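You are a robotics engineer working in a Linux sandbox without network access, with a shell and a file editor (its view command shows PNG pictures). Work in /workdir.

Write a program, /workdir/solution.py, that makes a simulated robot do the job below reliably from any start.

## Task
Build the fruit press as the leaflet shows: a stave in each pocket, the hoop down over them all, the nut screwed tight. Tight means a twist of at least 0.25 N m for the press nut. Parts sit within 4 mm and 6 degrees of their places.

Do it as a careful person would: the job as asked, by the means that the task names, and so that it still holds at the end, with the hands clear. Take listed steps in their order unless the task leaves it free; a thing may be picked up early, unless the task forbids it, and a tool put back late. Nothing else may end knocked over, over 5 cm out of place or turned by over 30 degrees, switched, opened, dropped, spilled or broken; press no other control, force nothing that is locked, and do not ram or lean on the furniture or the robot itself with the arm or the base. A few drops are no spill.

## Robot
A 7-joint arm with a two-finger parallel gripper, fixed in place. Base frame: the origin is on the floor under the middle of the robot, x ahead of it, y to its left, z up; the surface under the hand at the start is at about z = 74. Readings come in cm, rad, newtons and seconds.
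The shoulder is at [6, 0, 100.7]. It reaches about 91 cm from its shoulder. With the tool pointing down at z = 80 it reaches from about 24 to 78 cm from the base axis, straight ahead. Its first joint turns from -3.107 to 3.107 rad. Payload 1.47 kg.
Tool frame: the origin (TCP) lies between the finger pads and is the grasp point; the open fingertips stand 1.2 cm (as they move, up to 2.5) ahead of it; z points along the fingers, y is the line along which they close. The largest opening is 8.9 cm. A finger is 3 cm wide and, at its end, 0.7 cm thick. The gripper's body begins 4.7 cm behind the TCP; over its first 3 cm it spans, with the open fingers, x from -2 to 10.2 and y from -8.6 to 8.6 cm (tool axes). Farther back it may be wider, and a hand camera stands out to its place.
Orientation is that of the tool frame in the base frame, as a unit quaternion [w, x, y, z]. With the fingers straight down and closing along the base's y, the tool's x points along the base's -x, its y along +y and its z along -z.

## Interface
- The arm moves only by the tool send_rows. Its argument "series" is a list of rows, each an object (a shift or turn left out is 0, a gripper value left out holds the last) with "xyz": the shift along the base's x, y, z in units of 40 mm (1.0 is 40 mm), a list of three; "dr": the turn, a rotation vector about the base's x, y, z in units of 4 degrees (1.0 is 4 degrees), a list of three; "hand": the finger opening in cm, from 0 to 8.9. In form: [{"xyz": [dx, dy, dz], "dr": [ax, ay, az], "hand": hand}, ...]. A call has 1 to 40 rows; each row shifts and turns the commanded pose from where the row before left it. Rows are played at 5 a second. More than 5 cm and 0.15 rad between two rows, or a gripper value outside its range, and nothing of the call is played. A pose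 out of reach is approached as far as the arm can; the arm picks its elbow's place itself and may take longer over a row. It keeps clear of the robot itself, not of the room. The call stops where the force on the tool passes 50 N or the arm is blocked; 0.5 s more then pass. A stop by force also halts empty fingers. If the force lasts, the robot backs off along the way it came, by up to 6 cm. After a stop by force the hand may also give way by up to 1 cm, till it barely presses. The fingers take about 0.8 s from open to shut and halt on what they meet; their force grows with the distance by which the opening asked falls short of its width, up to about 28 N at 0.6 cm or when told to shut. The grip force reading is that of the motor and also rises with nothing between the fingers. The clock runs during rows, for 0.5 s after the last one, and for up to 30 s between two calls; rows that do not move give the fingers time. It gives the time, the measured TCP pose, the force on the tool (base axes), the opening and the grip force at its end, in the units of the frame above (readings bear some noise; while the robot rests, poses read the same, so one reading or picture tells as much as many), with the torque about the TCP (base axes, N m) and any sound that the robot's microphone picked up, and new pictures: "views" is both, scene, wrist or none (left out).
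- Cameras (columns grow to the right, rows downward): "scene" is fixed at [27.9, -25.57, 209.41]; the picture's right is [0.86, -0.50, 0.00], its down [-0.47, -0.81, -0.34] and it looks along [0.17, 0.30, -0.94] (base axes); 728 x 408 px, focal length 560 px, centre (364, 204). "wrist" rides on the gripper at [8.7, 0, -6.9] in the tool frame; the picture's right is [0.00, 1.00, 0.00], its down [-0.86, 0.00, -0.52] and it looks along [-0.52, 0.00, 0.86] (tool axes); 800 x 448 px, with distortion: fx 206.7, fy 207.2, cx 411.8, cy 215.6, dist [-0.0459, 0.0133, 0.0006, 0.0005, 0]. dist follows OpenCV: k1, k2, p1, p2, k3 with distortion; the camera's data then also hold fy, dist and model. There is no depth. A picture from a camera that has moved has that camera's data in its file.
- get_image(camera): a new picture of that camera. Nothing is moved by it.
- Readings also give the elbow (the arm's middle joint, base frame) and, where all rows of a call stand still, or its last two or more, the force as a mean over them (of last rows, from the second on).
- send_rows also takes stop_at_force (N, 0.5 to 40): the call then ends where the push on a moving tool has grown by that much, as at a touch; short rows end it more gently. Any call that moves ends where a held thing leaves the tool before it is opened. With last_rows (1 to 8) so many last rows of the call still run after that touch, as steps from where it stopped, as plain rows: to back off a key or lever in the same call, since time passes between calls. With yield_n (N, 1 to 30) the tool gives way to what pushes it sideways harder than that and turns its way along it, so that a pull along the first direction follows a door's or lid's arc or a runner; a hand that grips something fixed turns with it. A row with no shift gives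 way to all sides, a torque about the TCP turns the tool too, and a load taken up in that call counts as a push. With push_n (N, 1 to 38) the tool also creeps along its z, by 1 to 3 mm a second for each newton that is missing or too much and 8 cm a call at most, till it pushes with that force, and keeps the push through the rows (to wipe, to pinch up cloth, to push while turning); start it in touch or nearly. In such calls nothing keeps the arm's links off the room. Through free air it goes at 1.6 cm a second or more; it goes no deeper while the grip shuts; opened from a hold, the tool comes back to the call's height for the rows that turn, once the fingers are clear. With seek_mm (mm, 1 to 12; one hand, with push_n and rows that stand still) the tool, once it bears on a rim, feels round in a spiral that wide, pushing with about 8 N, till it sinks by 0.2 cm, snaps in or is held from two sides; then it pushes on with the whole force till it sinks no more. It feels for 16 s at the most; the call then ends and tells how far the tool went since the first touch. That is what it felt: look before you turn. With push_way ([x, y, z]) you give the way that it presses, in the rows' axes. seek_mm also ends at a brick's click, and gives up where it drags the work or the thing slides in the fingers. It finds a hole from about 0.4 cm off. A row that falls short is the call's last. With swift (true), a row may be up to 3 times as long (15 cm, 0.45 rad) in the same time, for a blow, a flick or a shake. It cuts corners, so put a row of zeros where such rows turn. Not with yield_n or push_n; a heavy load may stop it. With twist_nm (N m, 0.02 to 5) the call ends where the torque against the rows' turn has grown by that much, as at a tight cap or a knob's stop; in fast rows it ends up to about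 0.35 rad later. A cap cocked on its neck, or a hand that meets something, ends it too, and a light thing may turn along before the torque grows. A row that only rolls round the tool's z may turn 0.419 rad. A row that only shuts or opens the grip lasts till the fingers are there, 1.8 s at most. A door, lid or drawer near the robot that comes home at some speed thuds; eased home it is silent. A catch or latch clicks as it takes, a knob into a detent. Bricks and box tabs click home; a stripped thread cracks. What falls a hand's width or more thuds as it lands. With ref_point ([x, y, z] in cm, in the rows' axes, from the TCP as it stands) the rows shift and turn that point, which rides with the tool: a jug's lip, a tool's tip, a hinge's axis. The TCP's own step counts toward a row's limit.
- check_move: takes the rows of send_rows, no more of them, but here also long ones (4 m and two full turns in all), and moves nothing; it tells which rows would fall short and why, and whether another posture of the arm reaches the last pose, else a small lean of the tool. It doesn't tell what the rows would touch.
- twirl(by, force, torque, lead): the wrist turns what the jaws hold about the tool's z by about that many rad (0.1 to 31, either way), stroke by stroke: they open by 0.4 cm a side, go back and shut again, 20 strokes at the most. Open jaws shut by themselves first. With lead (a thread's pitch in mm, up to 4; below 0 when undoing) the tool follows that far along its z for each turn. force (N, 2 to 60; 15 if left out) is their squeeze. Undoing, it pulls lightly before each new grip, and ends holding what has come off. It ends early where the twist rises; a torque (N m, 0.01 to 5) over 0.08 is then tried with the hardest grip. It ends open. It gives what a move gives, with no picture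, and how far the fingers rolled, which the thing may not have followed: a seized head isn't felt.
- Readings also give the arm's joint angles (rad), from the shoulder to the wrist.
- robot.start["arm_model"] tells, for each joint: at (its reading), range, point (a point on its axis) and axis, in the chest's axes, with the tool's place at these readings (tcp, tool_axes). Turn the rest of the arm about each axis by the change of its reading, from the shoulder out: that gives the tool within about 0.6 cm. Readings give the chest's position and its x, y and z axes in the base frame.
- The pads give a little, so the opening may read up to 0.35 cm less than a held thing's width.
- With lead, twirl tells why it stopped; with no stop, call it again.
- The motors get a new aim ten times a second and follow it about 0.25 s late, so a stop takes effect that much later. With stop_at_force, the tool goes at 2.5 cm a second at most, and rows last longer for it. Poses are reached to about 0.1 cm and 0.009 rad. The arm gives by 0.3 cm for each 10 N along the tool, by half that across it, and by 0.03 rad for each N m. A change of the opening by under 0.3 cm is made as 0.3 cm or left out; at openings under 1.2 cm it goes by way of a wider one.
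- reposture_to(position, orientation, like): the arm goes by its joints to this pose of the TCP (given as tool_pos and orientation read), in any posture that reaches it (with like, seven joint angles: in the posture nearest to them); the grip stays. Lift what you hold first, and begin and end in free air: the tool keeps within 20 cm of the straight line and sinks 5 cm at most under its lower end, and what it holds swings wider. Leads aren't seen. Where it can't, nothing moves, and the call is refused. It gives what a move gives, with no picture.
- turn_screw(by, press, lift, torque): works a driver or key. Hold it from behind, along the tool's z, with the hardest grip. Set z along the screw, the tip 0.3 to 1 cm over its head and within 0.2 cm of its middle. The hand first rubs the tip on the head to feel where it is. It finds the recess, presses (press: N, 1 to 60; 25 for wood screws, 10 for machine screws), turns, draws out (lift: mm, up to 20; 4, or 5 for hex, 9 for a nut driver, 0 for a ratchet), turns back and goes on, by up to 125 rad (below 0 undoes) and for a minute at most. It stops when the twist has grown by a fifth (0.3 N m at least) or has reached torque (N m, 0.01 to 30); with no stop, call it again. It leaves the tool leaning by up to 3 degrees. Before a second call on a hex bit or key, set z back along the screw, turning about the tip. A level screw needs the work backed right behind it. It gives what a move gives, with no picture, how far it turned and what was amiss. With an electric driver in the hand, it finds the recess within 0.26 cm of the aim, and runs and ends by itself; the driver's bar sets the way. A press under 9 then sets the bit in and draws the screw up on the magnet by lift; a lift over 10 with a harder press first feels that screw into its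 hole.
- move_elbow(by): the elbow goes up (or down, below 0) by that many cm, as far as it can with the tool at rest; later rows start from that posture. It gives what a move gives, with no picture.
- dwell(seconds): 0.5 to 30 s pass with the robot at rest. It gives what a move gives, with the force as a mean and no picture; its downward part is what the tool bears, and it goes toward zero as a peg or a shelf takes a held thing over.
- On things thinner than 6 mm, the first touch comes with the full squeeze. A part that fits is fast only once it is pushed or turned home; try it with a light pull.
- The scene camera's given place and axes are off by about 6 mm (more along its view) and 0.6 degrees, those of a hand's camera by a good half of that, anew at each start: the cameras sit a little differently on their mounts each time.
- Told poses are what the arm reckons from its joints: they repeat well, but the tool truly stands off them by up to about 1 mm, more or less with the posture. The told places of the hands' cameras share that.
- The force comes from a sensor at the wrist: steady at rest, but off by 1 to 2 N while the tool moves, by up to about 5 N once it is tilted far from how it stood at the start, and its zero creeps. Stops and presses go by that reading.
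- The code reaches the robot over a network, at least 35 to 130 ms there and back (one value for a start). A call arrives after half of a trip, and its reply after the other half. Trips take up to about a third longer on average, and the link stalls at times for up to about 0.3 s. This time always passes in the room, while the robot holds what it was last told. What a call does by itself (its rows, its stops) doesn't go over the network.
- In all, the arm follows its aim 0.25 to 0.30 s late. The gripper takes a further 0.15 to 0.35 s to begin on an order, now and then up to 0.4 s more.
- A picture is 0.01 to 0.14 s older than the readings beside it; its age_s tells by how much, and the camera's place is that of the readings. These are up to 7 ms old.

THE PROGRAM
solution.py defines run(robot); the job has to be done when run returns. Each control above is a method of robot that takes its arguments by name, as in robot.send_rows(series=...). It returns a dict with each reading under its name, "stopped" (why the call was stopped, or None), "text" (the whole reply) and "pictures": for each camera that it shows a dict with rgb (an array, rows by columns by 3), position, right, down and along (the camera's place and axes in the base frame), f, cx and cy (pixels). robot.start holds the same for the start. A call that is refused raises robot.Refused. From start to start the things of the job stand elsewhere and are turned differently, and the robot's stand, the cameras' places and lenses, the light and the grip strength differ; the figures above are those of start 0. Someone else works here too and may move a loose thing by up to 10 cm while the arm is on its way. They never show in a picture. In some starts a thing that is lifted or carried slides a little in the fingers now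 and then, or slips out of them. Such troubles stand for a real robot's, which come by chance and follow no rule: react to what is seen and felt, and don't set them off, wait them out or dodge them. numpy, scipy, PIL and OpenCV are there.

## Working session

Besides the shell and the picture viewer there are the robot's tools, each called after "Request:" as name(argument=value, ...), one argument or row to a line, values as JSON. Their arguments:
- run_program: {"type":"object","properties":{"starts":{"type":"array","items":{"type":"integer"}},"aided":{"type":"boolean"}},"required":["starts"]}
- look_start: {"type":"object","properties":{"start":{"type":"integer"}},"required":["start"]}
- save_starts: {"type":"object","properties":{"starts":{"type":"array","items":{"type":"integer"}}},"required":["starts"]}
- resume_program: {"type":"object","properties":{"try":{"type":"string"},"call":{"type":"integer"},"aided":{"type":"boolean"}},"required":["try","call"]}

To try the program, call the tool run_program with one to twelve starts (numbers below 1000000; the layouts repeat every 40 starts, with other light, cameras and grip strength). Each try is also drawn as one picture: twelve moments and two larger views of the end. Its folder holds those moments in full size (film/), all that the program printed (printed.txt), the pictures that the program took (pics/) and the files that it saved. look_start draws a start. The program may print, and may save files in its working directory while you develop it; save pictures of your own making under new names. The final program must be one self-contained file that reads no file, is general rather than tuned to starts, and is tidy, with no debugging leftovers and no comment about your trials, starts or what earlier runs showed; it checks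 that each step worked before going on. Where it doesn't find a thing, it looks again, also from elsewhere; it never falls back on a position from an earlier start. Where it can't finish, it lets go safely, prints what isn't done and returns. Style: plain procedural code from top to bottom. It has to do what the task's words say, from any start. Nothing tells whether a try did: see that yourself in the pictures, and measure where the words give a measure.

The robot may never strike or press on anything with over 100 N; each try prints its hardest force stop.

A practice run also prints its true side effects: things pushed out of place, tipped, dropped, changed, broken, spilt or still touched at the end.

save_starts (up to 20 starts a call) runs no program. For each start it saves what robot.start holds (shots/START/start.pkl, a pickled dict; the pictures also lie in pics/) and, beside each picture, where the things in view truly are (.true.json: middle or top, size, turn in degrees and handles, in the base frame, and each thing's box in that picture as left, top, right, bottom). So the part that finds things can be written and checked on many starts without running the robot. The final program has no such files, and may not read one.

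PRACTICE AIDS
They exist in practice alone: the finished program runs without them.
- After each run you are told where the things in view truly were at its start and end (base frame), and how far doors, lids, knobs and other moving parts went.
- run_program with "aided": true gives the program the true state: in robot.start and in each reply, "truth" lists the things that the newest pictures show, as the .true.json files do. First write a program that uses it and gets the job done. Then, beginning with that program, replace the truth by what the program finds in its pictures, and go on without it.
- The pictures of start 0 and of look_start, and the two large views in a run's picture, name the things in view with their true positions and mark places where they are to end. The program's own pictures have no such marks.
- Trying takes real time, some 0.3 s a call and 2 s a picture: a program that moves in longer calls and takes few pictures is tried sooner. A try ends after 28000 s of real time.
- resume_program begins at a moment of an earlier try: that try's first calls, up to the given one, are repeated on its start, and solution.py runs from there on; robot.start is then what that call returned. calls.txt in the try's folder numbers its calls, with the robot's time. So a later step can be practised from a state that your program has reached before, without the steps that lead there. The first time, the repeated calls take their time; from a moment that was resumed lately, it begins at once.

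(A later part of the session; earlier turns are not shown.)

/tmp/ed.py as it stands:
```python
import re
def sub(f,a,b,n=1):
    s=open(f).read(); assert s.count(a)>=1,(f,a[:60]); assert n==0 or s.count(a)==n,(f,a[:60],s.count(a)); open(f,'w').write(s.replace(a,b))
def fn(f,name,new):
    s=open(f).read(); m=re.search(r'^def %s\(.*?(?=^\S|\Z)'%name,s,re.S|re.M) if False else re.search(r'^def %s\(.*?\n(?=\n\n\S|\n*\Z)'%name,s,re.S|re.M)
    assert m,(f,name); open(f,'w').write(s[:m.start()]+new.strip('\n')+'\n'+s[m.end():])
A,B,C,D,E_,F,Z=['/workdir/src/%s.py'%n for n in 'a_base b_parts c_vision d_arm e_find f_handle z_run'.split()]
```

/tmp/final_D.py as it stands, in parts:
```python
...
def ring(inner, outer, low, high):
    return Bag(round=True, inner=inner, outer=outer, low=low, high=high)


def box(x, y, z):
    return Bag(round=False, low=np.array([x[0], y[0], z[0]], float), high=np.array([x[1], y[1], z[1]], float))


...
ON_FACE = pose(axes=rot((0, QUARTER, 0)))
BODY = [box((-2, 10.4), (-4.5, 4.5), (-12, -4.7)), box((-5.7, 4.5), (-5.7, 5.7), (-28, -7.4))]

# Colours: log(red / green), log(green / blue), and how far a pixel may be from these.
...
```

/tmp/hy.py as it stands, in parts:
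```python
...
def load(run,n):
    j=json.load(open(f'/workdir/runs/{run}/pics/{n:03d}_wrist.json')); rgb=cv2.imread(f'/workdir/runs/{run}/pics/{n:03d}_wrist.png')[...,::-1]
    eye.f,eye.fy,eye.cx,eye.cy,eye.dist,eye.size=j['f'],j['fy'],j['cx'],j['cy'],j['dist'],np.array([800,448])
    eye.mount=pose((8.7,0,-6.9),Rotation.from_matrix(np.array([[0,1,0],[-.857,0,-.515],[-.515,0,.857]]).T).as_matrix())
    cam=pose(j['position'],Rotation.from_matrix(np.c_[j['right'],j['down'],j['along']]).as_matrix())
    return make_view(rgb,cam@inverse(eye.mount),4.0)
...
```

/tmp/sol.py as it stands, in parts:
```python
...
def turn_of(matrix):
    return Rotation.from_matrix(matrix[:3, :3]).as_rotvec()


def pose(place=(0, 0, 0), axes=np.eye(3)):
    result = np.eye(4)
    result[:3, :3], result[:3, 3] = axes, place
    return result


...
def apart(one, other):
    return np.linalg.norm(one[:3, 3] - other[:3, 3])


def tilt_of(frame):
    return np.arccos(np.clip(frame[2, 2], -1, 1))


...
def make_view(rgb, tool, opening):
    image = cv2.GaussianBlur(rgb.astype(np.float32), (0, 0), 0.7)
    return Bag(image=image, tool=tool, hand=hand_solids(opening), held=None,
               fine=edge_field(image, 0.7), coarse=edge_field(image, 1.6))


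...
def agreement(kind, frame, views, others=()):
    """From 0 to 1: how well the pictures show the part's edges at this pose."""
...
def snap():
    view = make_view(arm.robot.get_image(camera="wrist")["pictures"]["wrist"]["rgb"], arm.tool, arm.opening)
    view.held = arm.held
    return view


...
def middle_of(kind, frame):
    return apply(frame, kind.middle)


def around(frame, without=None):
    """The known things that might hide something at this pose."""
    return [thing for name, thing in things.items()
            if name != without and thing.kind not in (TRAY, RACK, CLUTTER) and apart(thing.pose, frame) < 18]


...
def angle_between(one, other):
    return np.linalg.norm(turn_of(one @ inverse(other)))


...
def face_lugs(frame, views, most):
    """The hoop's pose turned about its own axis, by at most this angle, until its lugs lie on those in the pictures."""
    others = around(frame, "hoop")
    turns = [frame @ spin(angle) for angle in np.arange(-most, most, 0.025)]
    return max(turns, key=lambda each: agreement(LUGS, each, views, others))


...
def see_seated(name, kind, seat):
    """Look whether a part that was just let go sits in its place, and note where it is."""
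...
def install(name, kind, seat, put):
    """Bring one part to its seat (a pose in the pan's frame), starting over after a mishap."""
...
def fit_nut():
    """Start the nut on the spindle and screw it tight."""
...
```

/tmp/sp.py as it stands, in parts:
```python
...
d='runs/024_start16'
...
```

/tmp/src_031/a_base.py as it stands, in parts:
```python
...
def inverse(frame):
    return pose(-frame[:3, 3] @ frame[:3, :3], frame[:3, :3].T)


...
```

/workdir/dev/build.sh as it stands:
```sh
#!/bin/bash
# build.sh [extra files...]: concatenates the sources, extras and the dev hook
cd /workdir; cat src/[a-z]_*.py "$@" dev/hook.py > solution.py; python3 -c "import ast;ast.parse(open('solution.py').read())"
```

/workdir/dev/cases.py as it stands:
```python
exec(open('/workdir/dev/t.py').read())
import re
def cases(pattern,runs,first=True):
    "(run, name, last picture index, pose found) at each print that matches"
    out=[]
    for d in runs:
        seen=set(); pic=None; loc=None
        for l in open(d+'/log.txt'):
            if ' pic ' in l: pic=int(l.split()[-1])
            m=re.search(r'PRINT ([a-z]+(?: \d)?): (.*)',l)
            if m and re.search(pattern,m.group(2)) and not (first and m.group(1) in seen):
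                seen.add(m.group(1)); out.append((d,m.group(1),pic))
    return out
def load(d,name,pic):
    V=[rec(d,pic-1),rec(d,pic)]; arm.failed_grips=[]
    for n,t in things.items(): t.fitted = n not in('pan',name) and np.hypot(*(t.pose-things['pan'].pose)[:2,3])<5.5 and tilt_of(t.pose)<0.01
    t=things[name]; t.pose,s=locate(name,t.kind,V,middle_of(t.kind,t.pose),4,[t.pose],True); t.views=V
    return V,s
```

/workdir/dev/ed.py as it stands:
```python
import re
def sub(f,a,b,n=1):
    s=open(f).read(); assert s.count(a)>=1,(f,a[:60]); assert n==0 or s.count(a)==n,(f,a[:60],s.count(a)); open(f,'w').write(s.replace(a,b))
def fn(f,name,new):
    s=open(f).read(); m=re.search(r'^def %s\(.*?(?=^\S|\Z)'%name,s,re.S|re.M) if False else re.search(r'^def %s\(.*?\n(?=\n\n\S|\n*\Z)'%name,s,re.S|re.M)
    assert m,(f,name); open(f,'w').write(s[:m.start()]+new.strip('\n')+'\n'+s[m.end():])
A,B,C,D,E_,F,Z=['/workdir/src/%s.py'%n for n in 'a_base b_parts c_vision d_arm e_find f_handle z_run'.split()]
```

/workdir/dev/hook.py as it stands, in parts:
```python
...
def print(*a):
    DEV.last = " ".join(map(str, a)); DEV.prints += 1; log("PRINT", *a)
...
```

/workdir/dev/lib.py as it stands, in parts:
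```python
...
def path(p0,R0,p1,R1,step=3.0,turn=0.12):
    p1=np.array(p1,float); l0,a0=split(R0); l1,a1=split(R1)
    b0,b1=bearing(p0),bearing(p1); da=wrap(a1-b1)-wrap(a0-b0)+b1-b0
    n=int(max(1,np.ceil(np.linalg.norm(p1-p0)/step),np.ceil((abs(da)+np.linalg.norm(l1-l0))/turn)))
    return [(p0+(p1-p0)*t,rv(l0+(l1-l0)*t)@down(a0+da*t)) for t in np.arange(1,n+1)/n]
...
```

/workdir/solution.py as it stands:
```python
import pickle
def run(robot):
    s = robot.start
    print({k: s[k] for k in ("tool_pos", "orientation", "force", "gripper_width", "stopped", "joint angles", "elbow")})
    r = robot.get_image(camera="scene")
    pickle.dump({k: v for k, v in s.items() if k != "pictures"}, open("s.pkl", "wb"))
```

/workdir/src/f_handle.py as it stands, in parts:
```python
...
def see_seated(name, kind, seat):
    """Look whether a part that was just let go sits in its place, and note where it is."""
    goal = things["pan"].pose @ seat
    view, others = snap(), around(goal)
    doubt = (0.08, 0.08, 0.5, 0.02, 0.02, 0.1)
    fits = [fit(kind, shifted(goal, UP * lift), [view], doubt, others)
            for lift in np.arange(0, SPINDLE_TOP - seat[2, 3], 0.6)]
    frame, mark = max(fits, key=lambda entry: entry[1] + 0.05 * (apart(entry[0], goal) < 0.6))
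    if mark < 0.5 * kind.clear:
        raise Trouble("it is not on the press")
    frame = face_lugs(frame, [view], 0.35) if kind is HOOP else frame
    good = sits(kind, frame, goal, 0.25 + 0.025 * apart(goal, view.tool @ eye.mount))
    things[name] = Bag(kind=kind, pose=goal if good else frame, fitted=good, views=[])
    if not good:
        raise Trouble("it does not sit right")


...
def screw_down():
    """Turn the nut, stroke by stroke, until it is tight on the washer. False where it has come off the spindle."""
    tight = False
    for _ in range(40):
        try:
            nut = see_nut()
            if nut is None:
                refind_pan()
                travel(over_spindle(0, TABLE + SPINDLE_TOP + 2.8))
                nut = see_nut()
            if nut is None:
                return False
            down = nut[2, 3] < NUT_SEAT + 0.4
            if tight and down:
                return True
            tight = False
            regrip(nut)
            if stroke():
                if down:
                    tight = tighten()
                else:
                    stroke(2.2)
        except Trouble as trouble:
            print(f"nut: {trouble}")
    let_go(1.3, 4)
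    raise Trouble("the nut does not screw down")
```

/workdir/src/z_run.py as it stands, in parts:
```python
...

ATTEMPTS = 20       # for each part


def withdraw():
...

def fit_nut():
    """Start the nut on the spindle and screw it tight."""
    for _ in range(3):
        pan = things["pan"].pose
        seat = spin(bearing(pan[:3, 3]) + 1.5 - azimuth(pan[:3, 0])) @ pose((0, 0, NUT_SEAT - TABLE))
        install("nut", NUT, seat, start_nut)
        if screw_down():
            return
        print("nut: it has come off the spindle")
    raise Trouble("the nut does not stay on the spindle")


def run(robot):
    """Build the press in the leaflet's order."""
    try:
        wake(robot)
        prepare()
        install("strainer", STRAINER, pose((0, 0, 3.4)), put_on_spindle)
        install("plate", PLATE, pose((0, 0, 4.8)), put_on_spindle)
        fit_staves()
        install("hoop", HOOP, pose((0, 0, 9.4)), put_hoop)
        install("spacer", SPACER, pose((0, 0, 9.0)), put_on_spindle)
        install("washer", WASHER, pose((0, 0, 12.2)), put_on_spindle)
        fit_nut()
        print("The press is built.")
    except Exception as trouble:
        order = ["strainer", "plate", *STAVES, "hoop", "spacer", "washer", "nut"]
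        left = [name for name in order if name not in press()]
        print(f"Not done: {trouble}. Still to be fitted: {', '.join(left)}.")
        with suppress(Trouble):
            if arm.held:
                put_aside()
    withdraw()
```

View /tmp/m.png

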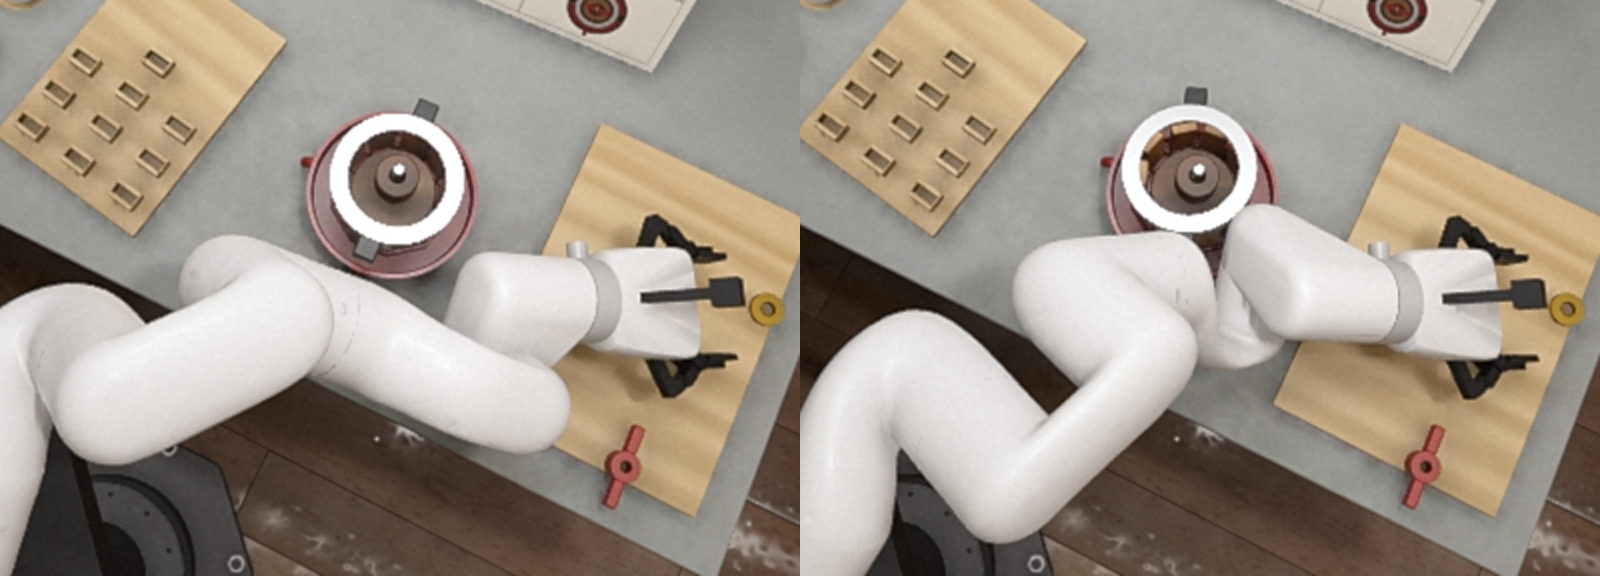

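```bash
cd /workdir; ls -lt dev | head -30; ls /tmp/*.py | head -80 | tr '\n' ' '; ls shots | tr '\n' ' '; nproc; grep -l "plan(" dev/*.py /tmp/*.py
```

```text
total 21724
-rw-r--r-- 1 agent agent   12326 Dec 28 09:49 _state.py
-rw-r--r-- 1 agent agent    4169 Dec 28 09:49 hook.py
-rw-r--r-- 1 agent agent     485 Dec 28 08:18 benchshow.py
-rwxr-xr-x 1 agent agent     317 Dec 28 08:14 bench.sh
-rw-r--r-- 1 agent agent     812 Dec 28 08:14 bench.py
-rw-r--r-- 1 agent agent   22054 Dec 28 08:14 bench.pkl
-rw-r--r-- 1 agent agent    1523 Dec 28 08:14 mkbench.py
-rw-r--r-- 1 agent agent     679 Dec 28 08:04 pics.py
-rw-r--r-- 1 agent agent     278 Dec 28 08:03 show.sh
-rw-r--r-- 1 agent agent     626 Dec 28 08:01 hoopyaw.py
-rw-r--r-- 1 agent agent    2364 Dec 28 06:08 replay.py
-rw-r--r-- 1 agent agent    4283 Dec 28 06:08 t.py
-rw-r--r-- 1 agent agent     964 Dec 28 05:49 show.py
-rw-r--r-- 1 agent agent     934 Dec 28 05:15 run_drop.py
-rw-r--r-- 1 agent agent    1200 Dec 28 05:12 rep.py
-rwxr-xr-x 1 agent agent     364 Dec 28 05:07 replay.sh
-rw-r--r-- 1 agent agent     545 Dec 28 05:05 ed.py
-rw-r--r-- 1 agent agent  706826 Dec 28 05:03 tint.pkl
-rw-r--r-- 1 agent agent    2036 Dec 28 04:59 tint.py
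-rw-r--r-- 1 agent agent  642013 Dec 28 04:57 v.png
-rw-r--r-- 1 agent agent     888 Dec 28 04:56 cases.py
-rw-r--r-- 1 agent agent     744 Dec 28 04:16 resume.py
-rw-r--r-- 1 agent agent     737 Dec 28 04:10 run_drag.py
-rw-r--r-- 1 agent agent     969 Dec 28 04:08 calib.py
-rw-r--r-- 1 agent agent    1368 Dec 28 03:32 run_elbow.py
-rwxr-xr-x 1 agent agent     376 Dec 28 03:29 lg.sh
-rw-r--r-- 1 agent agent     743 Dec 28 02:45 run_nut.py
-rw-r--r-- 1 agent agent     345 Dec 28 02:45 state.py
-rw-r--r-- 1 agent agent     690 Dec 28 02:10 cmp.py
/tmp/a.py /tmp/b.py /tmp/blow.py /tmp/c.py /tmp/dv.py /tmp/e.py /tmp/e1.py /tmp/e2.py /tmp/e3.py /tmp/e4.py /tmp/e5.py /tmp/e6.py /tmp/e7.py /tmp/ed.py /tmp/final_A.py /tmp/final_B.py /tmp/final_C.py /tmp/final_D.py /tmp/hg.py /tmp/hg2.py /tmp/hy.py /tmp/lim.py /tmp/lint.py /tmp/lp.py /tmp/m.py /tmp/marks.py /tmp/marks2.py /tmp/mk2.py /tmp/mont.py /tmp/n.py /tmp/r1.py /tmp/res379.py /tmp/ring.py /tmp/same.py /tmp/sol.py /tmp/sol_before.py /tmp/sp.py /tmp/tz.py /tmp/wrap.py /tmp/x1.py /tmp/x2.py /tmp/x3.py /tmp/x4.py /tmp/x5.py 0 1 10 11 12 13 14 15 16 17 18 19 2 20 21 22 23 24 25 26 27 28 29 3 30 31 32 33 34 35 36 37 38 39 4 5 6 7 8 9 2
dev/hook.py
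dev/replay.py
/tmp/c.py
/tmp/final_A.py
/tmp/final_B.py
/tmp/final_C.py
/tmp/final_D.py
/tmp/sol.py
/tmp/sol_before.py
/tmp/sp.py
```

```bash
cd /workdir; cat /tmp/sp.py; cat /tmp/c.py | head -50; ls shots/9 shots/9/pics; python3 -c "
import json;d=json.load(open('shots/9/pics/000_scene.true.json'));print(d if isinstance(d,dict) else d[:3]); print([ (t['name'],t.get('centre'),t.get('tilt')) for t in (d if isinstance(d,list) else d['things'])])"; ls runs | grep -c . ; for d in runs/*; do [ -f $d/log.txt ] && echo -n "${d#runs/} "; done
```

```text
exec(open('/workdir/dev/t.py').read())
d='runs/024_start16'
V=[rec(d,143),rec(d,144)]
arm.failed_grips=[]; arm.held=None
print(list(things))
seat=pose((0,0,9.0)); g=things['pan'].pose@seat
fr,sh=locate('spacer',SPACER,V,middle_of(SPACER,g),4,[g],fallen=True)
print(ypr(fr),sh,middle_of(SPACER,fr)-g[:3,3],[t for t in V[1].truth if 'spacer' in t['name']][0]['centre'],middle_of(SPACER,fr))
things['spacer']=Bag(kind=SPACER,pose=fr,fitted=False,views=V)
why('spacer'); r=plan('spacer',seat); print(r and (ypr(r[0]),r[1].width,np.degrees(r[1].pitch),r[3]))
cv2.imwrite('/tmp/m.png',np.hstack([over(v,[(SPACER,fr)],middle_of(SPACER,fr),8,400) for v in V]))
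exec(open('/workdir/dev/cases.py').read())
ims=[]
for d,name,pic in cases('no grip|missed',sorted(glob.glob('/workdir/runs/021_*')))[int(sys.argv[1])::2]:
    for back in range(3):
        try:
            v=rec(d,pic-back)
            if v.opening>8: break
        except Exception as e: pass
    pic-=back
    t=time.time(); V,s=load(d,name,pic); th=things[name]; mid=middle_of(th.kind,th.pose)
    c=[t_ for t_ in V[1].truth if name.split()[0] in t_['name'] and 'board' not in t_['name']]
    b=min(c,key=lambda t_:np.linalg.norm(mid-t_['centre'])) if c else None
    seat=pose((0,0,3.4)) if th.kind is not STAVE else pose((5.2,0,3.4))
    try: r=plan(name,seat); res='w %.1f pitch %d goal %s %s'%(r[1].width,np.degrees(r[1].pitch),ypr(r[2]),r[3])
    except Trouble as e: res=str(e)
    print(d[-7:],name,pic,'share %.2f'%s,ypr(th.pose),'r %.1f'%np.hypot(*(mid-things['pan'].pose[:3,3])[:2]),b and (round(float(np.linalg.norm(mid-b['centre'])),2),b['tilt']),res,'%.0fs'%(time.time()-t),flush=True)
    ims.append(over(V[1],[(th.kind,th.pose)],mid,8,220,others=around(th.pose,name),txt=f'{d[-7:]} {name}'))
ims+=[ims[0]*0]*(-len(ims)%6)
cv2.imwrite(f'/tmp/c{sys.argv[1]}.png',np.vstack([np.hstack(ims[i:i+6]) for i in range(0,len(ims),6)]))
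shots/9:
pics
start.pkl

shots/9/pics:
000_scene.json
000_scene.png
000_scene.true.json
000_wrist.json
000_wrist.png
000_wrist.true.json
{'time_s': 0.0, 'things': [{'name': 'press pan', 'centre': [54.6, 30.3, 81.3], 'size': [17.4, 19.0, 14.6], 'yaw': -133.0, 'tilt': 0, 'foot_top_z': [74.0, 88.5], 'box': [329, 165, 413, 241]}, {'name': 'stave', 'centre': [21.9, 49.5, 78.8], 'size': [1.0, 2.6, 7.6], 'yaw': 35.0, 'tilt': 0, 'foot_top_z': [75.0, 82.6], 'box': [187, 178, 207, 195]}, {'name': 'stave', 'centre': [25.6, 52.1, 78.8], 'size': [1.0, 2.6, 7.6], 'yaw': 35.0, 'tilt': 0, 'foot_top_z': [75.0, 82.6], 'box': [199, 161, 219, 179]}, {'name': 'stave', 'centre': [29.3, 54.7, 78.8], 'size': [1.0, 2.6, 7.6], 'yaw': 35.0, 'tilt': 0, 'foot_top_z': [75.0, 82.6], 'box': [211, 144, 230, 163]}, {'name': 'stave', 'centre': [25.6, 44.3, 78.8], 'size': [1.0, 2.6, 7.6], 'yaw': 35.0, 'tilt': 0, 'foot_top_z': [75.0, 82.6], 'box': [211, 192, 231, 209]}, {'name': 'stave', 'centre': [29.3, 46.9, 78.8], 'size': [1.0, 2.6, 7.6], 'yaw': 35.0, 'tilt': 0, 'foot_top_z': [75.0, 82.6], 'box': [224, 174, 242, 192]}, {'name': 'stave', 'centre': [33.0, 49.5, 78.8], 'size': [1.0, 2.6, 7.6], 'yaw': 35.0, 'tilt': 0, 'foot_top_z': [75.0, 82.6], 'box': [235, 157, 253, 176]}, {'name': 'stave', 'centre': [29.3, 39.0, 78.8], 'size': [1.0, 2.6, 7.6], 'yaw': 35.0, 'tilt': 0, 'foot_top_z': [75.0, 82.6], 'box': [237, 206, 255, 222]}, {'name': 'stave', 'centre': [33.0, 41.6, 78.8], 'size': [1.0, 2.6, 7.6], 'yaw': 35.0, 'tilt': 0, 'foot_top_z': [75.0, 82.6], 'box': [248, 188, 266, 205]}, {'name': 'stave', 'centre': [36.7, 44.2, 78.8], 'size': [1.0, 2.6, 7.6], 'yaw': 35.0, 'tilt': 0, 'foot_top_z': [75.0, 82.6], 'box': [260, 171, 277, 189]}, {'name': 'stave', 'centre': [36.7, 52.0, 78.8], 'size': [1.0, 2.6, 7.6], 'yaw':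 35.0, 'tilt': 0, 'foot_top_z': [75.0, 82.6], 'box': [247, 141, 264, 160]}, {'name': 'basket hoop', 'centre': [81.2, 18.1, 75.9], 'size': [16.8, 12.7, 1.8], 'yaw': -46.0, 'tilt': 0, 'foot_top_z': [75.0, 76.8], 'box': [462, 175, 538, 231]}, {'name': 'strainer disc', 'centre': [68.9, 12.5, 75.7], 'size': [8.2, 8.2, 1.4], 'yaw': -46.0, 'tilt': 0, 'foot_top_z': [75.0, 76.4], 'box': [445, 230, 482, 267]}, {'name': 'pressing plate', 'centre': [77.4, 3.8, 77.1], 'size': [8.4, 8.4, 4.2], 'yaw': -46.0, 'tilt': 0, 'foot_top_z': [75.0, 79.2], 'box': [498, 247, 539, 287]}, {'name': 'spacer block', 'centre': [58.2, 11.4, 76.2], 'size': [4.2, 4.2, 3.2], 'yaw': 67.0, 'tilt': 22, 'foot_top_z': [73.7, 78.8], 'box': [412, 262, 434, 285]}, {'name': 'thrust washer', 'centre': [87.7, 6.5, 75.4], 'size': [3.4, 3.4, 0.8], 'yaw': 137.0, 'tilt': 0, 'foot_top_z': [75.0, 75.8], 'box': [543, 229, 560, 244]}]}
[('press pan', [54.6, 30.3, 81.3], 0), ('stave', [21.9, 49.5, 78.8], 0), ('stave', [25.6, 52.1, 78.8], 0), ('stave', [29.3, 54.7, 78.8], 0), ('stave', [25.6, 44.3, 78.8], 0), ('stave', [29.3, 46.9, 78.8], 0), ('stave', [33.0, 49.5, 78.8], 0), ('stave', [29.3, 39.0, 78.8], 0), ('stave', [33.0, 41.6, 78.8], 0), ('stave', [36.7, 44.2, 78.8], 0), ('stave', [36.7, 52.0, 78.8], 0), ('basket hoop', [81.2, 18.1, 75.9], 0), ('strainer disc', [68.9, 12.5, 75.7], 0), ('pressing plate', [77.4, 3.8, 77.1], 0), ('spacer block', [58.2, 11.4, 76.2], 22), ('thrust washer', [87.7, 6.5, 75.4], 0)]
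149
014_start14 014_start2 014_start30 014_start33 014_start6 014_start9 015_start14 015_start2 015_start9 016_start9 017_start21 017_start3 017_start30 017_start4 017_start6 017_start8 018_start30 019_start27 019_start3 019_start30 019_start4 019_start6 019_start8 020_start27 021_start12 021_start24 021_start27 021_start32 021_start36 021_start4 022_start0 022_start14 022_start2 022_start33 022_start34 022_start9 023_start41 023_start45 023_start47 023_start50 023_start51 023_start53 023_start55 023_start56 023_start57 023_start58 023_start59 023_start60 024_start10 024_start13 024_start16 024_start19 024_start20 024_start5 025_start19 026_start16 028_start61 029_start61 030_start61 032_start86 033_start107 033_start24 033_start3 033_start36 033_start46 033_start6 033_start86 033_start88 036_start379 037_start379 038_start379 039_start379 040_start379 041_start379 
```

```bash
cd /workdir; cat > /tmp/e2.py <<'EOF'
exec(open('dev/ed.py').read())
sub(B,'''BODY = [box((-2, 10.4), (-4.5, 4.5), (-12, -4.7)), box((-5.7, 4.5), (-5.7, 5.7), (-28, -7.4))]
''','''# The camera, the gripper's body, and the room that the wrist sweeps as the elbow moves (tool frame).
BODY = [box((-2, 10.4), (-4.5, 4.5), (-12, -4.7)), box((-5.7, 4.5), (-5.7, 5.7), (-28, -7.4)), ring(13, 13.5, -40, -21)]
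''')
EOF
python3 /tmp/e2.py; cat src/[a-z]_*.py > /tmp/new.py
cat > /tmp/pb.py <<'EOF'
import sys,glob,re,pickle,time,os
def mod(f):
    g={}; exec(open(f).read(),g); return g
O,N=mod('/tmp/final_D.py'),mod('/tmp/new.py')
import numpy as np
seats={'strainer':3.4,'plate':4.8,'hoop':9.4,'spacer':9.0,'washer':12.2}
def setup(M,r,fitted):
    Bag=M['Bag']; M['things'].clear()
    K=dict(M['PARTS'],pan=M['PAN'],rack=M['RACK'],tray=M['TRAY'],clutter=M['CLUTTER'])
    for n,p in r['things'].items(): M['things'][n]=Bag(kind=K.get(n,M['STAVE']),pose=p,fitted=False,views=[])
    a=M['arm']; a.shoulder=r['shoulder']; a.held=None; a.failed_grips=[]; a.opening=8.9
    for k,v in r['eye'].items(): setattr(M['eye'],k,v)
    M['eye'].size=np.array([800,448])
def desc(M,c):
    if not c: return None
    t=c[0]@c[1].tool; g=c[2]@c[1].tool
    return f"w{c[1].width} lean {np.degrees(np.arccos(-t[2,2])):.0f}/{np.degrees(np.arccos(-g[2,2])):.0f} side {np.degrees(M['azimuth'](t[:3,0])):.0f} goal {c[2][:3,3].round(0)} {c[3]}"
dirs=[d for d in sorted(glob.glob('/workdir/runs/0[23]*')) if os.path.exists(d+'/log.txt')][int(sys.argv[1])::2]
tot=0
for d in dirs:
    txt=open(d+'/log.txt').read()
    for m in re.finditer(r'STEP grasp ([a-z]+(?: \d)?)\n(?:.*\n){1,8}?\[.*?\] pic (\d+)',txt):
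        name,n=m.group(1),int(m.group(2))
        if name=='pan': continue
        try: r=pickle.load(open(f'{d}/v{n:03d}.pkl','rb'))
        except Exception: continue
        if name not in r['things'] or 'shoulder' not in r: continue
        p=r['things'][name]
        if name.startswith('stave') and p[2,2]>0.99: continue
        out=[]
        for M in (O,N):
            setup(M,r,0); pan=r['things']['pan']
            seat=M['pose']((0,0,seats[name])) if name in seats else M['pose']((5.2,0,3.4)) if name!='nut' else M['spin'](M['bearing'](pan[:3,3])+1.5-M['azimuth'](pan[:3,0]))@M['pose']((0,0,13))
            c=M['plan'](name,seat); out.append(desc(M,c))
            if M is O: old=c
        tot+=1
        if out[0]!=out[1]:
            dp=N['dip'](N['terrain'](0.25,without=[name]),old[0]@old[1].tool,N['skin_of'](N['BODY'][2:],1.0)) if old else 0
            print(d[-11:],name,n,f'dip {dp:.1f}',out[0],'=>',out[1],flush=True)
print('total',tot)
EOF
(timeout 560 python3 /tmp/pb.py 0 > /tmp/pb0.txt 2>&1 &) ; timeout 560 python3 /tmp/pb.py 1 > /tmp/pb1.txt 2>&1; sleep 5; cat /tmp/pb0.txt /tmp/pb1.txt
```

```text
021_start24 stave 9 89 dip -7.1 w2.6 lean 25/68 side -40 goal [43. 49. 75.] False => w2.6 lean 25/68 side -40 goal [44. 45. 75.] False
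/021_start4 stave 9 121 dip 4.7 w2.6 lean 54/38 side -20 goal [51. 37. 74.] False => w2.6 lean 24/68 side -19 goal [68. 17. 75.] False
/021_start4 stave 9 124 dip 3.4 w1.0 lean 44/45 side -37 goal [37. 18. 74.] False => w1.0 lean 22/68 side -38 goal [37. 18. 74.] False
021_start12 stave 1 42 dip -18.9 w1.0 lean 10/68 side 46 goal [35. 44. 75.] False => w1.0 lean 10/68 side 46 goal [31. 46. 75.] False
021_start12 stave 1 48 dip -18.0 w1.0 lean 22/68 side 46 goal [52. 31. 74.] False => w1.0 lean 22/68 side 46 goal [38. 40. 75.] False
021_start12 stave 1 51 dip -17.0 w1.0 lean 6/68 side 47 goal [50. 34. 74.] False => w1.0 lean 6/68 side 47 goal [46. 31. 74.] False
021_start12 stave 0 70 dip -10.7 w1.0 lean 23/68 side 32 goal [36. 45. 75.] False => w1.0 lean 23/68 side 32 goal [65. 22. 74.] False
021_start12 stave 5 96 dip -16.5 w1.0 lean 29/68 side 49 goal [37. 44. 75.] False => w1.0 lean 29/68 side 49 goal [31. 50. 75.] False
/022_start0 stave 0 43 dip -8.7 w2.6 lean 23/68 side 6 goal [39. 37. 75.] False => w2.6 lean 38/53 side 6 goal [42. 18. 74.] False
/022_start2 stave 1 36 dip -16.3 w2.6 lean 23/68 side -18 goal [72. 14. 74.] False => w2.6 lean 23/68 side -18 goal [60.  6. 74.] False
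/022_start2 stave 5 95 dip -4.0 w1.0 lean 22/68 side 83 goal [49. 40. 75.] False => w1.0 lean 22/68 side 83 goal [66. 20. 74.] False
022_start34 stave 3 65 dip 0.6 w2.6 lean 37/53 side -50 goal [41. 29. 74.] False => w2.6 lean 30/60 side -50 goal [68. 28. 74.] False
022_start34 stave 3 71 dip -14.5 w2.6 lean 23/68 side 68 goal [43. 53. 75.] False => w2.6 lean 38/53 side 68 goal [58. 38. 74.] False
022_start34 stave 8 110 dip 2.3 w2.6 lean 60/37 side -1 goal [76.  4. 75.] False => w2.6 lean 52/30 side -0 goal [66. 34. 74.] False
022_start34 stave 8 113 dip 5.8 w2.6 lean 67/45 side 4 goal [76.  4. 75.] False => None
022_start34 stave 6 125 dip -13.5 w1.0 lean 27/68 side 136 goal [45. 52. 75.] False => w1.0 lean 27/68 side 136 goal [40. 55. 75.] False
024_start16 stave 4 86 dip 3.6 w7.6 lean 52/52 side -64 goal [50. 10. 74.] False => w7.6 lean 53/52 side 116 goal [50. 10. 74.] False
/tmp/pb.py:17: RuntimeWarning: invalid value encountered in arccos
  return f"w{c[1].width} lean {np.degrees(np.arccos(-t[2,2])):.0f}/{np.degrees(np.arccos(-g[2,2])):.0f} side {np.degrees(M['azimuth'](t[:3,0])):.0f} goal {c[2][:3,3].round(0)} {c[3]}"
025_start19 stave 5 6 dip -12.8 w2.6 lean 0/0 side -35 goal [60. 11. 74.] False => w2.6 lean 0/0 side -35 goal [55. 26. 74.] False
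total 146
```

```bash
sleep 20; tail -n 3 /tmp/pb0.txt; grep -c . /tmp/pb0.txt /tmp/pb1.txt; grep -v stave /tmp/pb0.txt /tmp/pb1.txt; pgrep -f pb.py
```

```text
/021_start4 stave 9 124 dip 3.4 w1.0 lean 44/45 side -37 goal [37. 18. 74.] False => w1.0 lean 22/68 side -38 goal [37. 18. 74.] False
023_start50 stave 3 155 dip -19.2 w2.6 lean 16/60 side 47 goal [30. 27. 74.] False => w2.6 lean 16/60 side 47 goal [38. 16. 74.] False
023_start50 stave 3 167 dip 0.0 w2.6 lean 53/38 side 85 goal [30. 31. 74.] False => w2.6 lean 45/45 side 85 goal [26. 33. 74.] False
/tmp/pb0.txt:5
/tmp/pb1.txt:18
/tmp/pb1.txt:/tmp/pb.py:17: RuntimeWarning: invalid value encountered in arccos
/tmp/pb1.txt:  return f"w{c[1].width} lean {np.degrees(np.arccos(-t[2,2])):.0f}/{np.degrees(np.arccos(-g[2,2])):.0f} side {np.degrees(M['azimuth'](t[:3,0])):.0f} goal {c[2][:3,3].round(0)} {c[3]}"
/tmp/pb1.txt:total 146
13501
13503
```

```bash
cd /workdir; cat > /tmp/e3.py <<'EOF'
exec(open('dev/ed.py').read())
sub(F,'''    view, others = snap(), around(goal)
    doubt = (0.08''','''    view, others = snap(), around(goal, name)
    doubt = (0.08''')
sub(F,'''    """Look whether a part that was just let go sits in its place, and note where it is."""''','''    """Look from where the hand is whether a part sits in its place, and note where it is."""''')
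sub(F,'''            if tight and down:
                return True
''','''            if tight and down:
                things["nut"] = Bag(kind=NUT, pose=nut, fitted=True, views=[])
                return True
''')
sub(Z,'''def run(robot):''','''def check_hoop():
    """Look whether the hoop, which only rests on the staves, has stayed in its place; if not, seat it again."""
    try:
        see_seated("hoop", HOOP, HOOP_SEAT)
    except Trouble as trouble:
        print(f"hoop: {trouble}")
        install("hoop", HOOP, HOOP_SEAT, put_hoop)


def run(robot):''')
sub(Z,'''HOOP, pose((0, 0, 9.4)), put_hoop)''','''HOOP, HOOP_SEAT, put_hoop)''')
sub(Z,'''        fit_nut()
''','''        fit_nut()
        check_hoop()
''')
sub(Z,'''ATTEMPTS = 20       # for each part
''','''ATTEMPTS = 20       # for each part
HOOP_SEAT = pose((0, 0, 9.4))
''')
EOF
python3 /tmp/e3.py; cat src/[a-z]_*.py > /tmp/new.py
cat > /tmp/hb.py <<'EOF'
import sys,glob,re,pickle,os
exec(open('/tmp/new.py').read())
for d in sorted(glob.glob('/workdir/runs/0[23]*')):
    if not os.path.exists(d+'/log.txt') or 'is built' not in open(d+'/log.txt').read()[-300:]: continue
    r=pickle.load(open(sorted(glob.glob(d+'/v*.pkl'))[-1],'rb'))
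    things.clear(); K=dict(PARTS,pan=PAN,rack=RACK,tray=TRAY,clutter=CLUTTER)
    for n,p in r['things'].items(): things[n]=Bag(kind=K.get(n,STAVE),pose=p,fitted=True,views=[])
    for k,v in r['eye'].items(): setattr(eye,k,v)
    eye.size=np.array([800,448]); v=make_view(r['rgb'],r['tool'],r['opening']); snap=lambda:v
    _s=sits; rec=[]
    def sits(kind,frame,goal,within):
        rec.append((round(np.degrees(min(angle_between(frame,goal@t) for t in kind.alike)),1),round(np.degrees(tilt_of(frame)),1),round(np.linalg.norm(middle_of(kind,frame)-middle_of(kind,goal)),2),round(within,2),round(agreement(kind,frame,[v],around(goal,'hoop')),2))); return _s(kind,frame,goal,within)
    try: see_seated('hoop',HOOP,HOOP_SEAT); res='ok'
    except Trouble as e: res=str(e)
    sits=_s
    print(d[-11:],res,[float(x) for x in rec[0]] if rec else '',flush=True)
EOF
timeout 500 python3 /tmp/hb.py; cat /tmp/pb0.txt
```

```text
021_start24 ok [0.2, 0.2, 0.07, 0.73, 0.8100000023841858]
/022_start0 ok [0.9, 0.7, 0.15, 0.73, 0.8500000238418579]
022_start14 ok [1.3, 1.3, 0.11, 0.72, 0.8600000143051147]
/022_start9 it does not sit right [9.9, 1.0, 0.22, 0.75, 0.7400000095367432]
023_start41 ok [1.4, 1.2, 0.09, 0.73, 0.8299999833106995]
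023_start45 it does not sit right [9.2, 0.4, 0.11, 0.74, 0.8399999737739563]
023_start47 ok [1.1, 1.0, 0.15, 0.75, 0.8299999833106995]
023_start50 ok [0.8, 0.6, 0.11, 0.74, 0.8500000238418579]
023_start51 ok [1.1, 0.2, 0.11, 0.73, 0.800000011920929]
023_start53 ok [1.2, 0.6, 0.12, 0.75, 0.800000011920929]
023_start55 ok [1.5, 1.2, 0.18, 0.75, 0.8100000023841858]
023_start56 ok [2.4, 1.1, 0.15, 0.73, 0.7699999809265137]
023_start57 ok [1.4, 1.3, 0.1, 0.74, 0.8399999737739563]
023_start58 ok [0.7, 0.6, 0.06, 0.74, 0.8500000238418579]
023_start59 ok [0.6, 0.1, 0.16, 0.74, 0.8100000023841858]
023_start60 ok [1.4, 1.2, 0.12, 0.72, 0.8399999737739563]
024_start10 ok [0.6, 0.6, 0.14, 0.74, 0.8500000238418579]
024_start13 ok [1.1, 0.1, 0.12, 0.73, 0.800000011920929]
024_start19 ok [0.9, 0.3, 0.11, 0.73, 0.8100000023841858]
024_start20 ok [1.3, 1.2, 0.11, 0.74, 0.8299999833106995]
/024_start5 ok [1.5, 1.4, 0.13, 0.74, 0.800000011920929]
021_start24 stave 9 89 dip -7.1 w2.6 lean 25/68 side -40 goal [43. 49. 75.] False => w2.6 lean 25/68 side -40 goal [44. 45. 75.] False
/021_start4 stave 9 121 dip 4.7 w2.6 lean 54/38 side -20 goal [51. 37. 74.] False => w2.6 lean 24/68 side -19 goal [68. 17. 75.] False
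/021_start4 stave 9 124 dip 3.4 w1.0 lean 44/45 side -37 goal [37. 18. 74.] False => w1.0 lean 22/68 side -38 goal [37. 18. 74.] False
023_start50 stave 3 155 dip -19.2 w2.6 lean 16/60 side 47 goal [30. 27. 74.] False => w2.6 lean 16/60 side 47 goal [38. 16. 74.] False
023_start50 stave 3 167 dip 0.0 w2.6 lean 53/38 side 85 goal [30. 31. 74.] False => w2.6 lean 45/45 side 85 goal [26. 33. 74.] False
023_start50 stave 3 194 dip 0.7 w2.6 lean 40/53 side 73 goal [25. 59. 75.] False => None
023_start50 stave 3 197 dip -11.4 w2.6 lean 37/53 side 113 goal [26. 30. 74.] False => w2.6 lean 37/53 side 113 goal [44. 42. 74.] False
023_start50 stave 6 235 dip -9.5 w2.6 lean 13/68 side -56 goal [30. 52. 75.] False => w2.6 lean 13/68 side 124 goal [31. 48. 75.] False
023_start50 stave 6 238 dip -8.8 w2.6 lean 15/68 side -53 goal [30. 52. 75.] False => w2.6 lean 15/68 side 127 goal [31. 48. 75.] False
023_start50 stave 6 241 dip -8.5 w2.6 lean 16/68 side -56 goal [28. 51. 75.] False => w2.6 lean 16/68 side 124 goal [32. 49. 75.] False
023_start50 stave 6 244 dip -8.8 w2.6 lean 15/68 side -56 goal [30. 52. 75.] False => w2.6 lean 15/68 side 124 goal [31. 48. 75.] False
023_start50 stave 6 247 dip -7.1 w2.6 lean 20/68 side -61 goal [28. 51. 75.] False => w2.6 lean 20/68 side 119 goal [32. 49. 75.] False
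023_start50 stave 6 250 dip -3.5 w2.6 lean 31/60 side -57 goal [20. 54. 75.] False => w2.6 lean 31/60 side -57 goal [54. 33. 74.] False
023_start50 stave 6 253 dip -10.9 w2.6 lean 12/68 side -59 goal [30. 52. 75.] False => w2.6 lean 12/68 side 121 goal [31. 48. 75.] False
023_start50 stave 6 256 dip -6.2 w2.6 lean 23/68 side -58 goal [30. 52. 75.] False => w2.6 lean 23/68 side 122 goal [31. 48. 75.] False
023_start50 stave 6 259 dip -6.7 w2.6 lean 22/68 side -71 goal [30. 52. 75.] False => w2.6 lean 22/68 side 109 goal [31. 48. 75.] False
023_start50 stave 6 262 dip -6.5 w2.6 lean 23/68 side -71 goal [30. 52. 75.] False => w2.6 lean 23/68 side 109 goal [31. 48. 75.] False
023_start50 stave 6 274 dip 2.4 w2.6 lean 60/38 side 130 goal [30. 31. 74.] False => w2.6 lean 53/45 side 135 goal [26. 33. 74.] False
023_start50 stave 6 277 dip -8.8 w2.6 lean 22/68 side -50 goal [28. 51. 75.] False => w2.6 lean 22/68 side 130 goal [31. 48. 75.] False
```

```bash
cd /workdir; pkill -f pb.py; cat > /tmp/hb2.py <<'EOF'
import sys,glob,re,pickle,os
exec(open('/tmp/new.py').read())
for d in ['022_start9','023_start45']:
    print(d)
    for f in sorted(glob.glob(f'/workdir/runs/{d}/v*.pkl')):
        r=pickle.load(open(f,'rb')); th=r['things']
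        if 'pan' not in th or not (r['held'] is None and ('hoop' not in th or apart(th['hoop'],th['pan']@HOOP_SEAT)<1) and all(s in th and apart(th[s],th['pan'])<8 for s in STAVES) or ('hoop' in th and apart(th['hoop'],th['pan']@HOOP_SEAT)<1)): continue
        for k,v in r['eye'].items(): setattr(eye,k,v)
        eye.size=np.array([800,448]); v=make_view(r['rgb'],r['tool'],r['opening'])
        g=th['pan']@HOOP_SEAT
        fr,m=fit(HOOP,g,[v],(0.1,0.1,0.3,0.01,0.01,0.01)); fr=face_lugs(fr,[v],0.5)
        print(' ',f[-8:-4],r['call'],r['tool'][:3,3].round(0),'lean',round(np.degrees(np.arccos(min(1,-r['tool'][2,2])))),'turn',round(np.degrees(turn_of(fr@inverse(g))[2]),1) if m>0.4 else '-',round(float(m),2))
        if r['held'] and r['held'][0]=='nut': break
EOF
python3 /tmp/hb2.py
```

```text
022_start9
  v080 491 [60. 12. 91.] lean 32 turn - 0.09
  v081 493 [76. 16. 92.] lean 17 turn - -0.02
  v092 532 [60. 27. 92.] lean 15 turn 0.1 0.87
  v093 535 [54. 12. 83.] lean 34 turn -25.8 0.75
  v094 537 [58. 11. 84.] lean 6 turn 1.8 0.73
  v095 540 [57. 14. 85.] lean 18 turn -28.6 0.69
  v096 554 [43. 11. 91.] lean 28 turn 0.6 0.78
  v097 556 [58. 15. 92.] lean 17 turn 0.2 0.84
  v098 558 [56. 15. 86.] lean 34 turn -0.0 0.77
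  v099 560 [60. 15. 84.] lean 6 turn -21.5 0.59
  v100 563 [59. 15. 84.] lean 8 turn -0.6 0.63
  v101 570 [55. 30. 93.] lean 8 turn 0.3 0.74
  v102 576 [55. 30. 91.] lean 8 turn 0.2 0.71
  v103 585 [81.  8. 80.] lean 63 turn - 0.0
  v104 588 [84.  6. 82.] lean 34 turn - 0.0
  v105 591 [83.  7. 84.] lean 37 turn - 0.0
  v106 598 [55. 29. 92.] lean 37 turn 3.9 0.88
  v107 600 [ 42.  21. 103.] lean 32 turn 3.5 0.88
  v108 602 [ 58.  31. 103.] lean 17 turn 17.9 0.68
  v109 605 [55. 29. 96.] lean 17 turn 5.1 0.74
  v110 608 [56. 30. 95.] lean 18 turn 6.2 0.69
  v111 610 [55. 31. 96.] lean 17 turn 4.3 0.72
  v112 612 [55. 29. 92.] lean 37 turn 3.7 0.89
  v113 617 [55. 30. 90.] lean 38 turn 2.6 0.84
  v114 620 [55. 30. 92.] lean 39 turn 2.8 0.9
  v115 622 [ 42.  21. 103.] lean 31 turn 4.0 0.89
  v116 624 [ 58.  31. 103.] lean 17 turn 3.9 0.69
  v117 626 [55. 29. 96.] lean 17 turn -29.4 0.74
  v118 628 [56. 30. 96.] lean 17 turn 20.7 0.77
  v119 630 [55. 31. 96.] lean 17 turn 27.3 0.68
  v120 632 [55. 30. 92.] lean 38 turn -18.9 0.8
  v121 635 [56. 30. 92.] lean 38 turn -17.0 0.79
  v122 637 [ 42.  21. 103.] lean 31 turn -6.5 0.82
  v123 639 [ 58.  31. 103.] lean 18 turn -8.3 0.71
  v124 642 [55. 29. 96.] lean 17 turn 27.2 0.7
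  v125 644 [56. 30. 96.] lean 17 turn 26.7 0.72
  v126 647 [55. 31. 96.] lean 17 turn 27.2 0.67
  v127 650 [55. 29. 92.] lean 38 turn -8.4 0.78
  v128 666 [55. 29. 90.] lean 40 turn 18.6 0.79
  v129 676 [64. -1. 83.] lean 37 turn - 0.0
  v130 681 [67. -3. 84.] lean 8 turn - 0.23
  v131 684 [68. -3. 85.] lean 0 turn - 0.0
  v132 691 [55. 30. 93.] lean 0 turn -14.7 0.65
023_start45
  v047 328 [52. 23. 92.] lean 16 turn -8.4 0.81
  v048 334 [48.  3. 84.] lean 34 turn -28.6 0.74
  v049 339 [52.  1. 85.] lean 6 turn -6.0 0.62
  v050 342 [52.  1. 85.] lean 0 turn -5.9 0.6
  v051 349 [47. 26. 93.] lean 0 turn 8.8 0.65
  v052 352 [48. 26. 91.] lean 3 turn -16.1 0.62
  v053 362 [51. -5. 82.] lean 34 turn - 0.0
  v054 364 [55. -7. 83.] lean 6 turn - 0.0
  v055 368 [53. -9. 84.] lean 2 turn - 0.0
  v056 377 [47. 26. 92.] lean 22 turn -8.8 0.69
  v057 381 [47. 26. 90.] lean 21 turn -8.2 0.64
  v058 391 [ 58. -10.  84.] lean 34 turn - 0.0
  v059 393 [ 61. -12.  85.] lean 6 turn - 0.0
  v060 396 [ 61. -13.  85.] lean 0 turn - 0.0
  v061 404 [47. 26. 93.] lean 0 turn -8.7 0.64
```

```bash
cd /workdir; echo 'BODY.pop()' > /tmp/nobody.py; dev/build.sh /tmp/nobody.py
```

```text
(no output)
```

Request:
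run_program(
  starts=[809],
  aided=true,
)

```text
start 809: the program ran to its end; ended at 1289 s after 577 calls; force stops 0; side effects: none; picture: runs/047_start809/film.png
truly, at the start (base frame, cm): press pan middle [54.6, 30.3, 81.3], turned -133.0 degrees; stave middle [21.9, 49.5, 78.8], turned 35.0 degrees; stave middle [25.6, 52.1, 78.8], turned 35.0 degrees; stave middle [29.3, 54.7, 78.8], turned 35.0 degrees; stave middle [25.6, 44.3, 78.8], turned 35.0 degrees; stave middle [29.3, 46.9, 78.8], turned 35.0 degrees; stave middle [33.0, 49.5, 78.8], turned 35.0 degrees; stave middle [29.3, 39.0, 78.8], turned 35.0 degrees; stave middle [33.0, 41.6, 78.8], turned 35.0 degrees; stave middle [36.7, 44.2, 78.8], turned 35.0 degrees; stave middle [36.7, 52.0, 78.8], turned 35.0 degrees; basket hoop middle [81.2, 18.1, 75.9], turned -46.0 degrees; strainer disc middle [68.9, 12.5, 75.7], turned -46.0 degrees; pressing plate middle [77.4, 3.8, 77.1], turned -46.0 degrees; spacer block middle [58.2, 11.4, 76.2], turned 67.0 degrees; thrust washer middle [87.7, 6.5, 75.4], turned 137.0 degrees
truly, at the end (base frame, cm): press pan middle [54.6, 30.3, 81.3], turned -133.0 degrees; stave middle [50.1, 28.7, 81.2], turned 12.0 degrees; stave middle [50.5, 31.9, 81.2], turned -25.0 degrees; stave middle [52.7, 34.3, 81.2], turned -61.0 degrees; stave middle [55.8, 34.9, 81.2], turned -97.0 degrees; stave middle [60.3, 30.8, 81.2], turned 11.0 degrees; stave middle [57.7, 25.3, 81.2], turned -61.0 degrees; stave middle [54.6, 24.7, 81.2], turned -97.0 degrees; stave middle [51.7, 26.0, 81.2], turned -132.0 degrees; stave middle [59.8, 27.6, 81.2], turned -25.0 degrees; basket hoop middle [55.1, 30.0, 84.3], turned 52.0 degrees; pressing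 plate middle [55.2, 29.7, 80.9], turned -13.0 degrees; spacer block middle [55.3, 29.8, 84.6], turned -160.0 degrees; thrust washer middle [55.1, 29.8, 86.6], turned 166.0 degrees; press nut middle [55.2, 29.8, 88.2], turned 105.0 degrees; press leaflet middle [78.2, 55.4, 87.3], turned -43.0 degrees
The press is built. | prints 1 sim 1288.5 calls 577 pics 78 real 1407
```

```bash
cd /workdir; pgrep -af "pb.py|hb" ; ls runs | tail -4; tail -16 runs/047_start809/log.txt | cut -c1-170; grep -n "BODY\b" src/*.py; grep -n "check_hoop\|HOOP_SEAT" src/*.py; tail -3 solution.py | cut -c1-100
```

```text
044_start809
045_start809
046_start809
047_start809
[574 1284s] pic 76
[574 1284s]     fit NUT 1 [ 55.2   29.73  87.15 -72.85   0.  ] -> [ 55.18  29.77  87.03 -74.88   0.55] 0.69
[574 1284s] STEP see_seated hoop
[575 1284s] pic 77
[575 1284s]     fit HOOP 1 [  55.2    29.73   83.4  -132.85    0.  ] -> [  55.06   29.99   83.55 -132.99    0.62] 0.8
[575 1284s]     fit HOOP 1 [  55.2    29.73   84.   -132.85    0.  ] -> [  55.05   29.97   83.58 -133.53    1.25] 0.8
[575 1284s]     fit HOOP 1 [  55.2    29.73   84.6  -132.85    0.  ] -> [  55.1    29.86   84.12 -135.68    6.07] 0.61
[575 1284s]     fit HOOP 1 [  55.2    29.73   85.2  -132.85    0.  ] -> [  55.17   29.79   85.07 -136.31    3.74] 0.42
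[575 1284s]     fit HOOP 1 [  55.2    29.73   85.8  -132.85    0.  ] -> [  55.18   29.72   85.59 -134.13    1.06] 0.18
[575 1284s]     fit HOOP 1 [  55.2    29.73   86.4  -132.85    0.  ] -> [  55.15   29.7    86.35 -133.45    0.5 ] 0.09
[575 1284s]     fit HOOP 1 [  55.2    29.73   87.   -132.85    0.  ] -> [  55.14   29.68   86.9  -134.8     1.08] 0.11
[575 1284s]     fit HOOP 1 [  55.2    29.73   87.6  -132.85    0.  ] -> [  55.19   29.69   87.59 -133.17    0.84] 0.14
[575 1284s]     fit HOOP 1 [  55.2    29.73   88.2  -132.85    0.  ] -> [  55.15   29.74   88.19 -133.21    0.26] 0.11
[575 1284s] PRINT The press is built.
[576 1286s]   send_rows 1  [55.21, 29.69, 93.83] F [0.4, -1.4, -1.1] T [0.18, 0.04, 0.0] w 5.28 J [ 0.4  0.4  0.2  1.6 -0.1  1.1 -0.7] 
[577 1288s]   send_rows 9  [55.19, 29.74, 99.85] F [0.5, -1.4, -1.2] T [0.17, 0.07, 0.0] w 5.28 J [ 0.4  0.4  0.2  1.5 -0.1  1.3 -0.7] 
src/b_parts.py:102:BODY = [box((-2, 10.4), (-4.5, 4.5), (-12, -4.7)), box((-5.7, 4.5), (-5.7, 5.7), (-28, -7.4)), ring(13, 13.5, -40, -21)]
src/d_arm.py:164:    return np.vstack([skin_of(hand_solids(opening), 0.5) for opening in openings] + [skin_of(BODY, 1.0)])
src/z_run.py:6:HOOP_SEAT = pose((0, 0, 9.4))
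src/z_run.py:148:def check_hoop():
src/z_run.py:151:        see_seated("hoop", HOOP, HOOP_SEAT)
src/z_run.py:154:        install("hoop", HOOP, HOOP_SEAT, put_hoop)
src/z_run.py:165:        install("hoop", HOOP, HOOP_SEAT, put_hoop)
src/z_run.py:169:        check_hoop()
    try: p, s = _hang(v)
    finally: DEV.quiet = False
    log("    HANG", arm.held.name, ypr(v.tool @ arm.held.pose), "->", ypr(v.tool @ p), round(float(s
```

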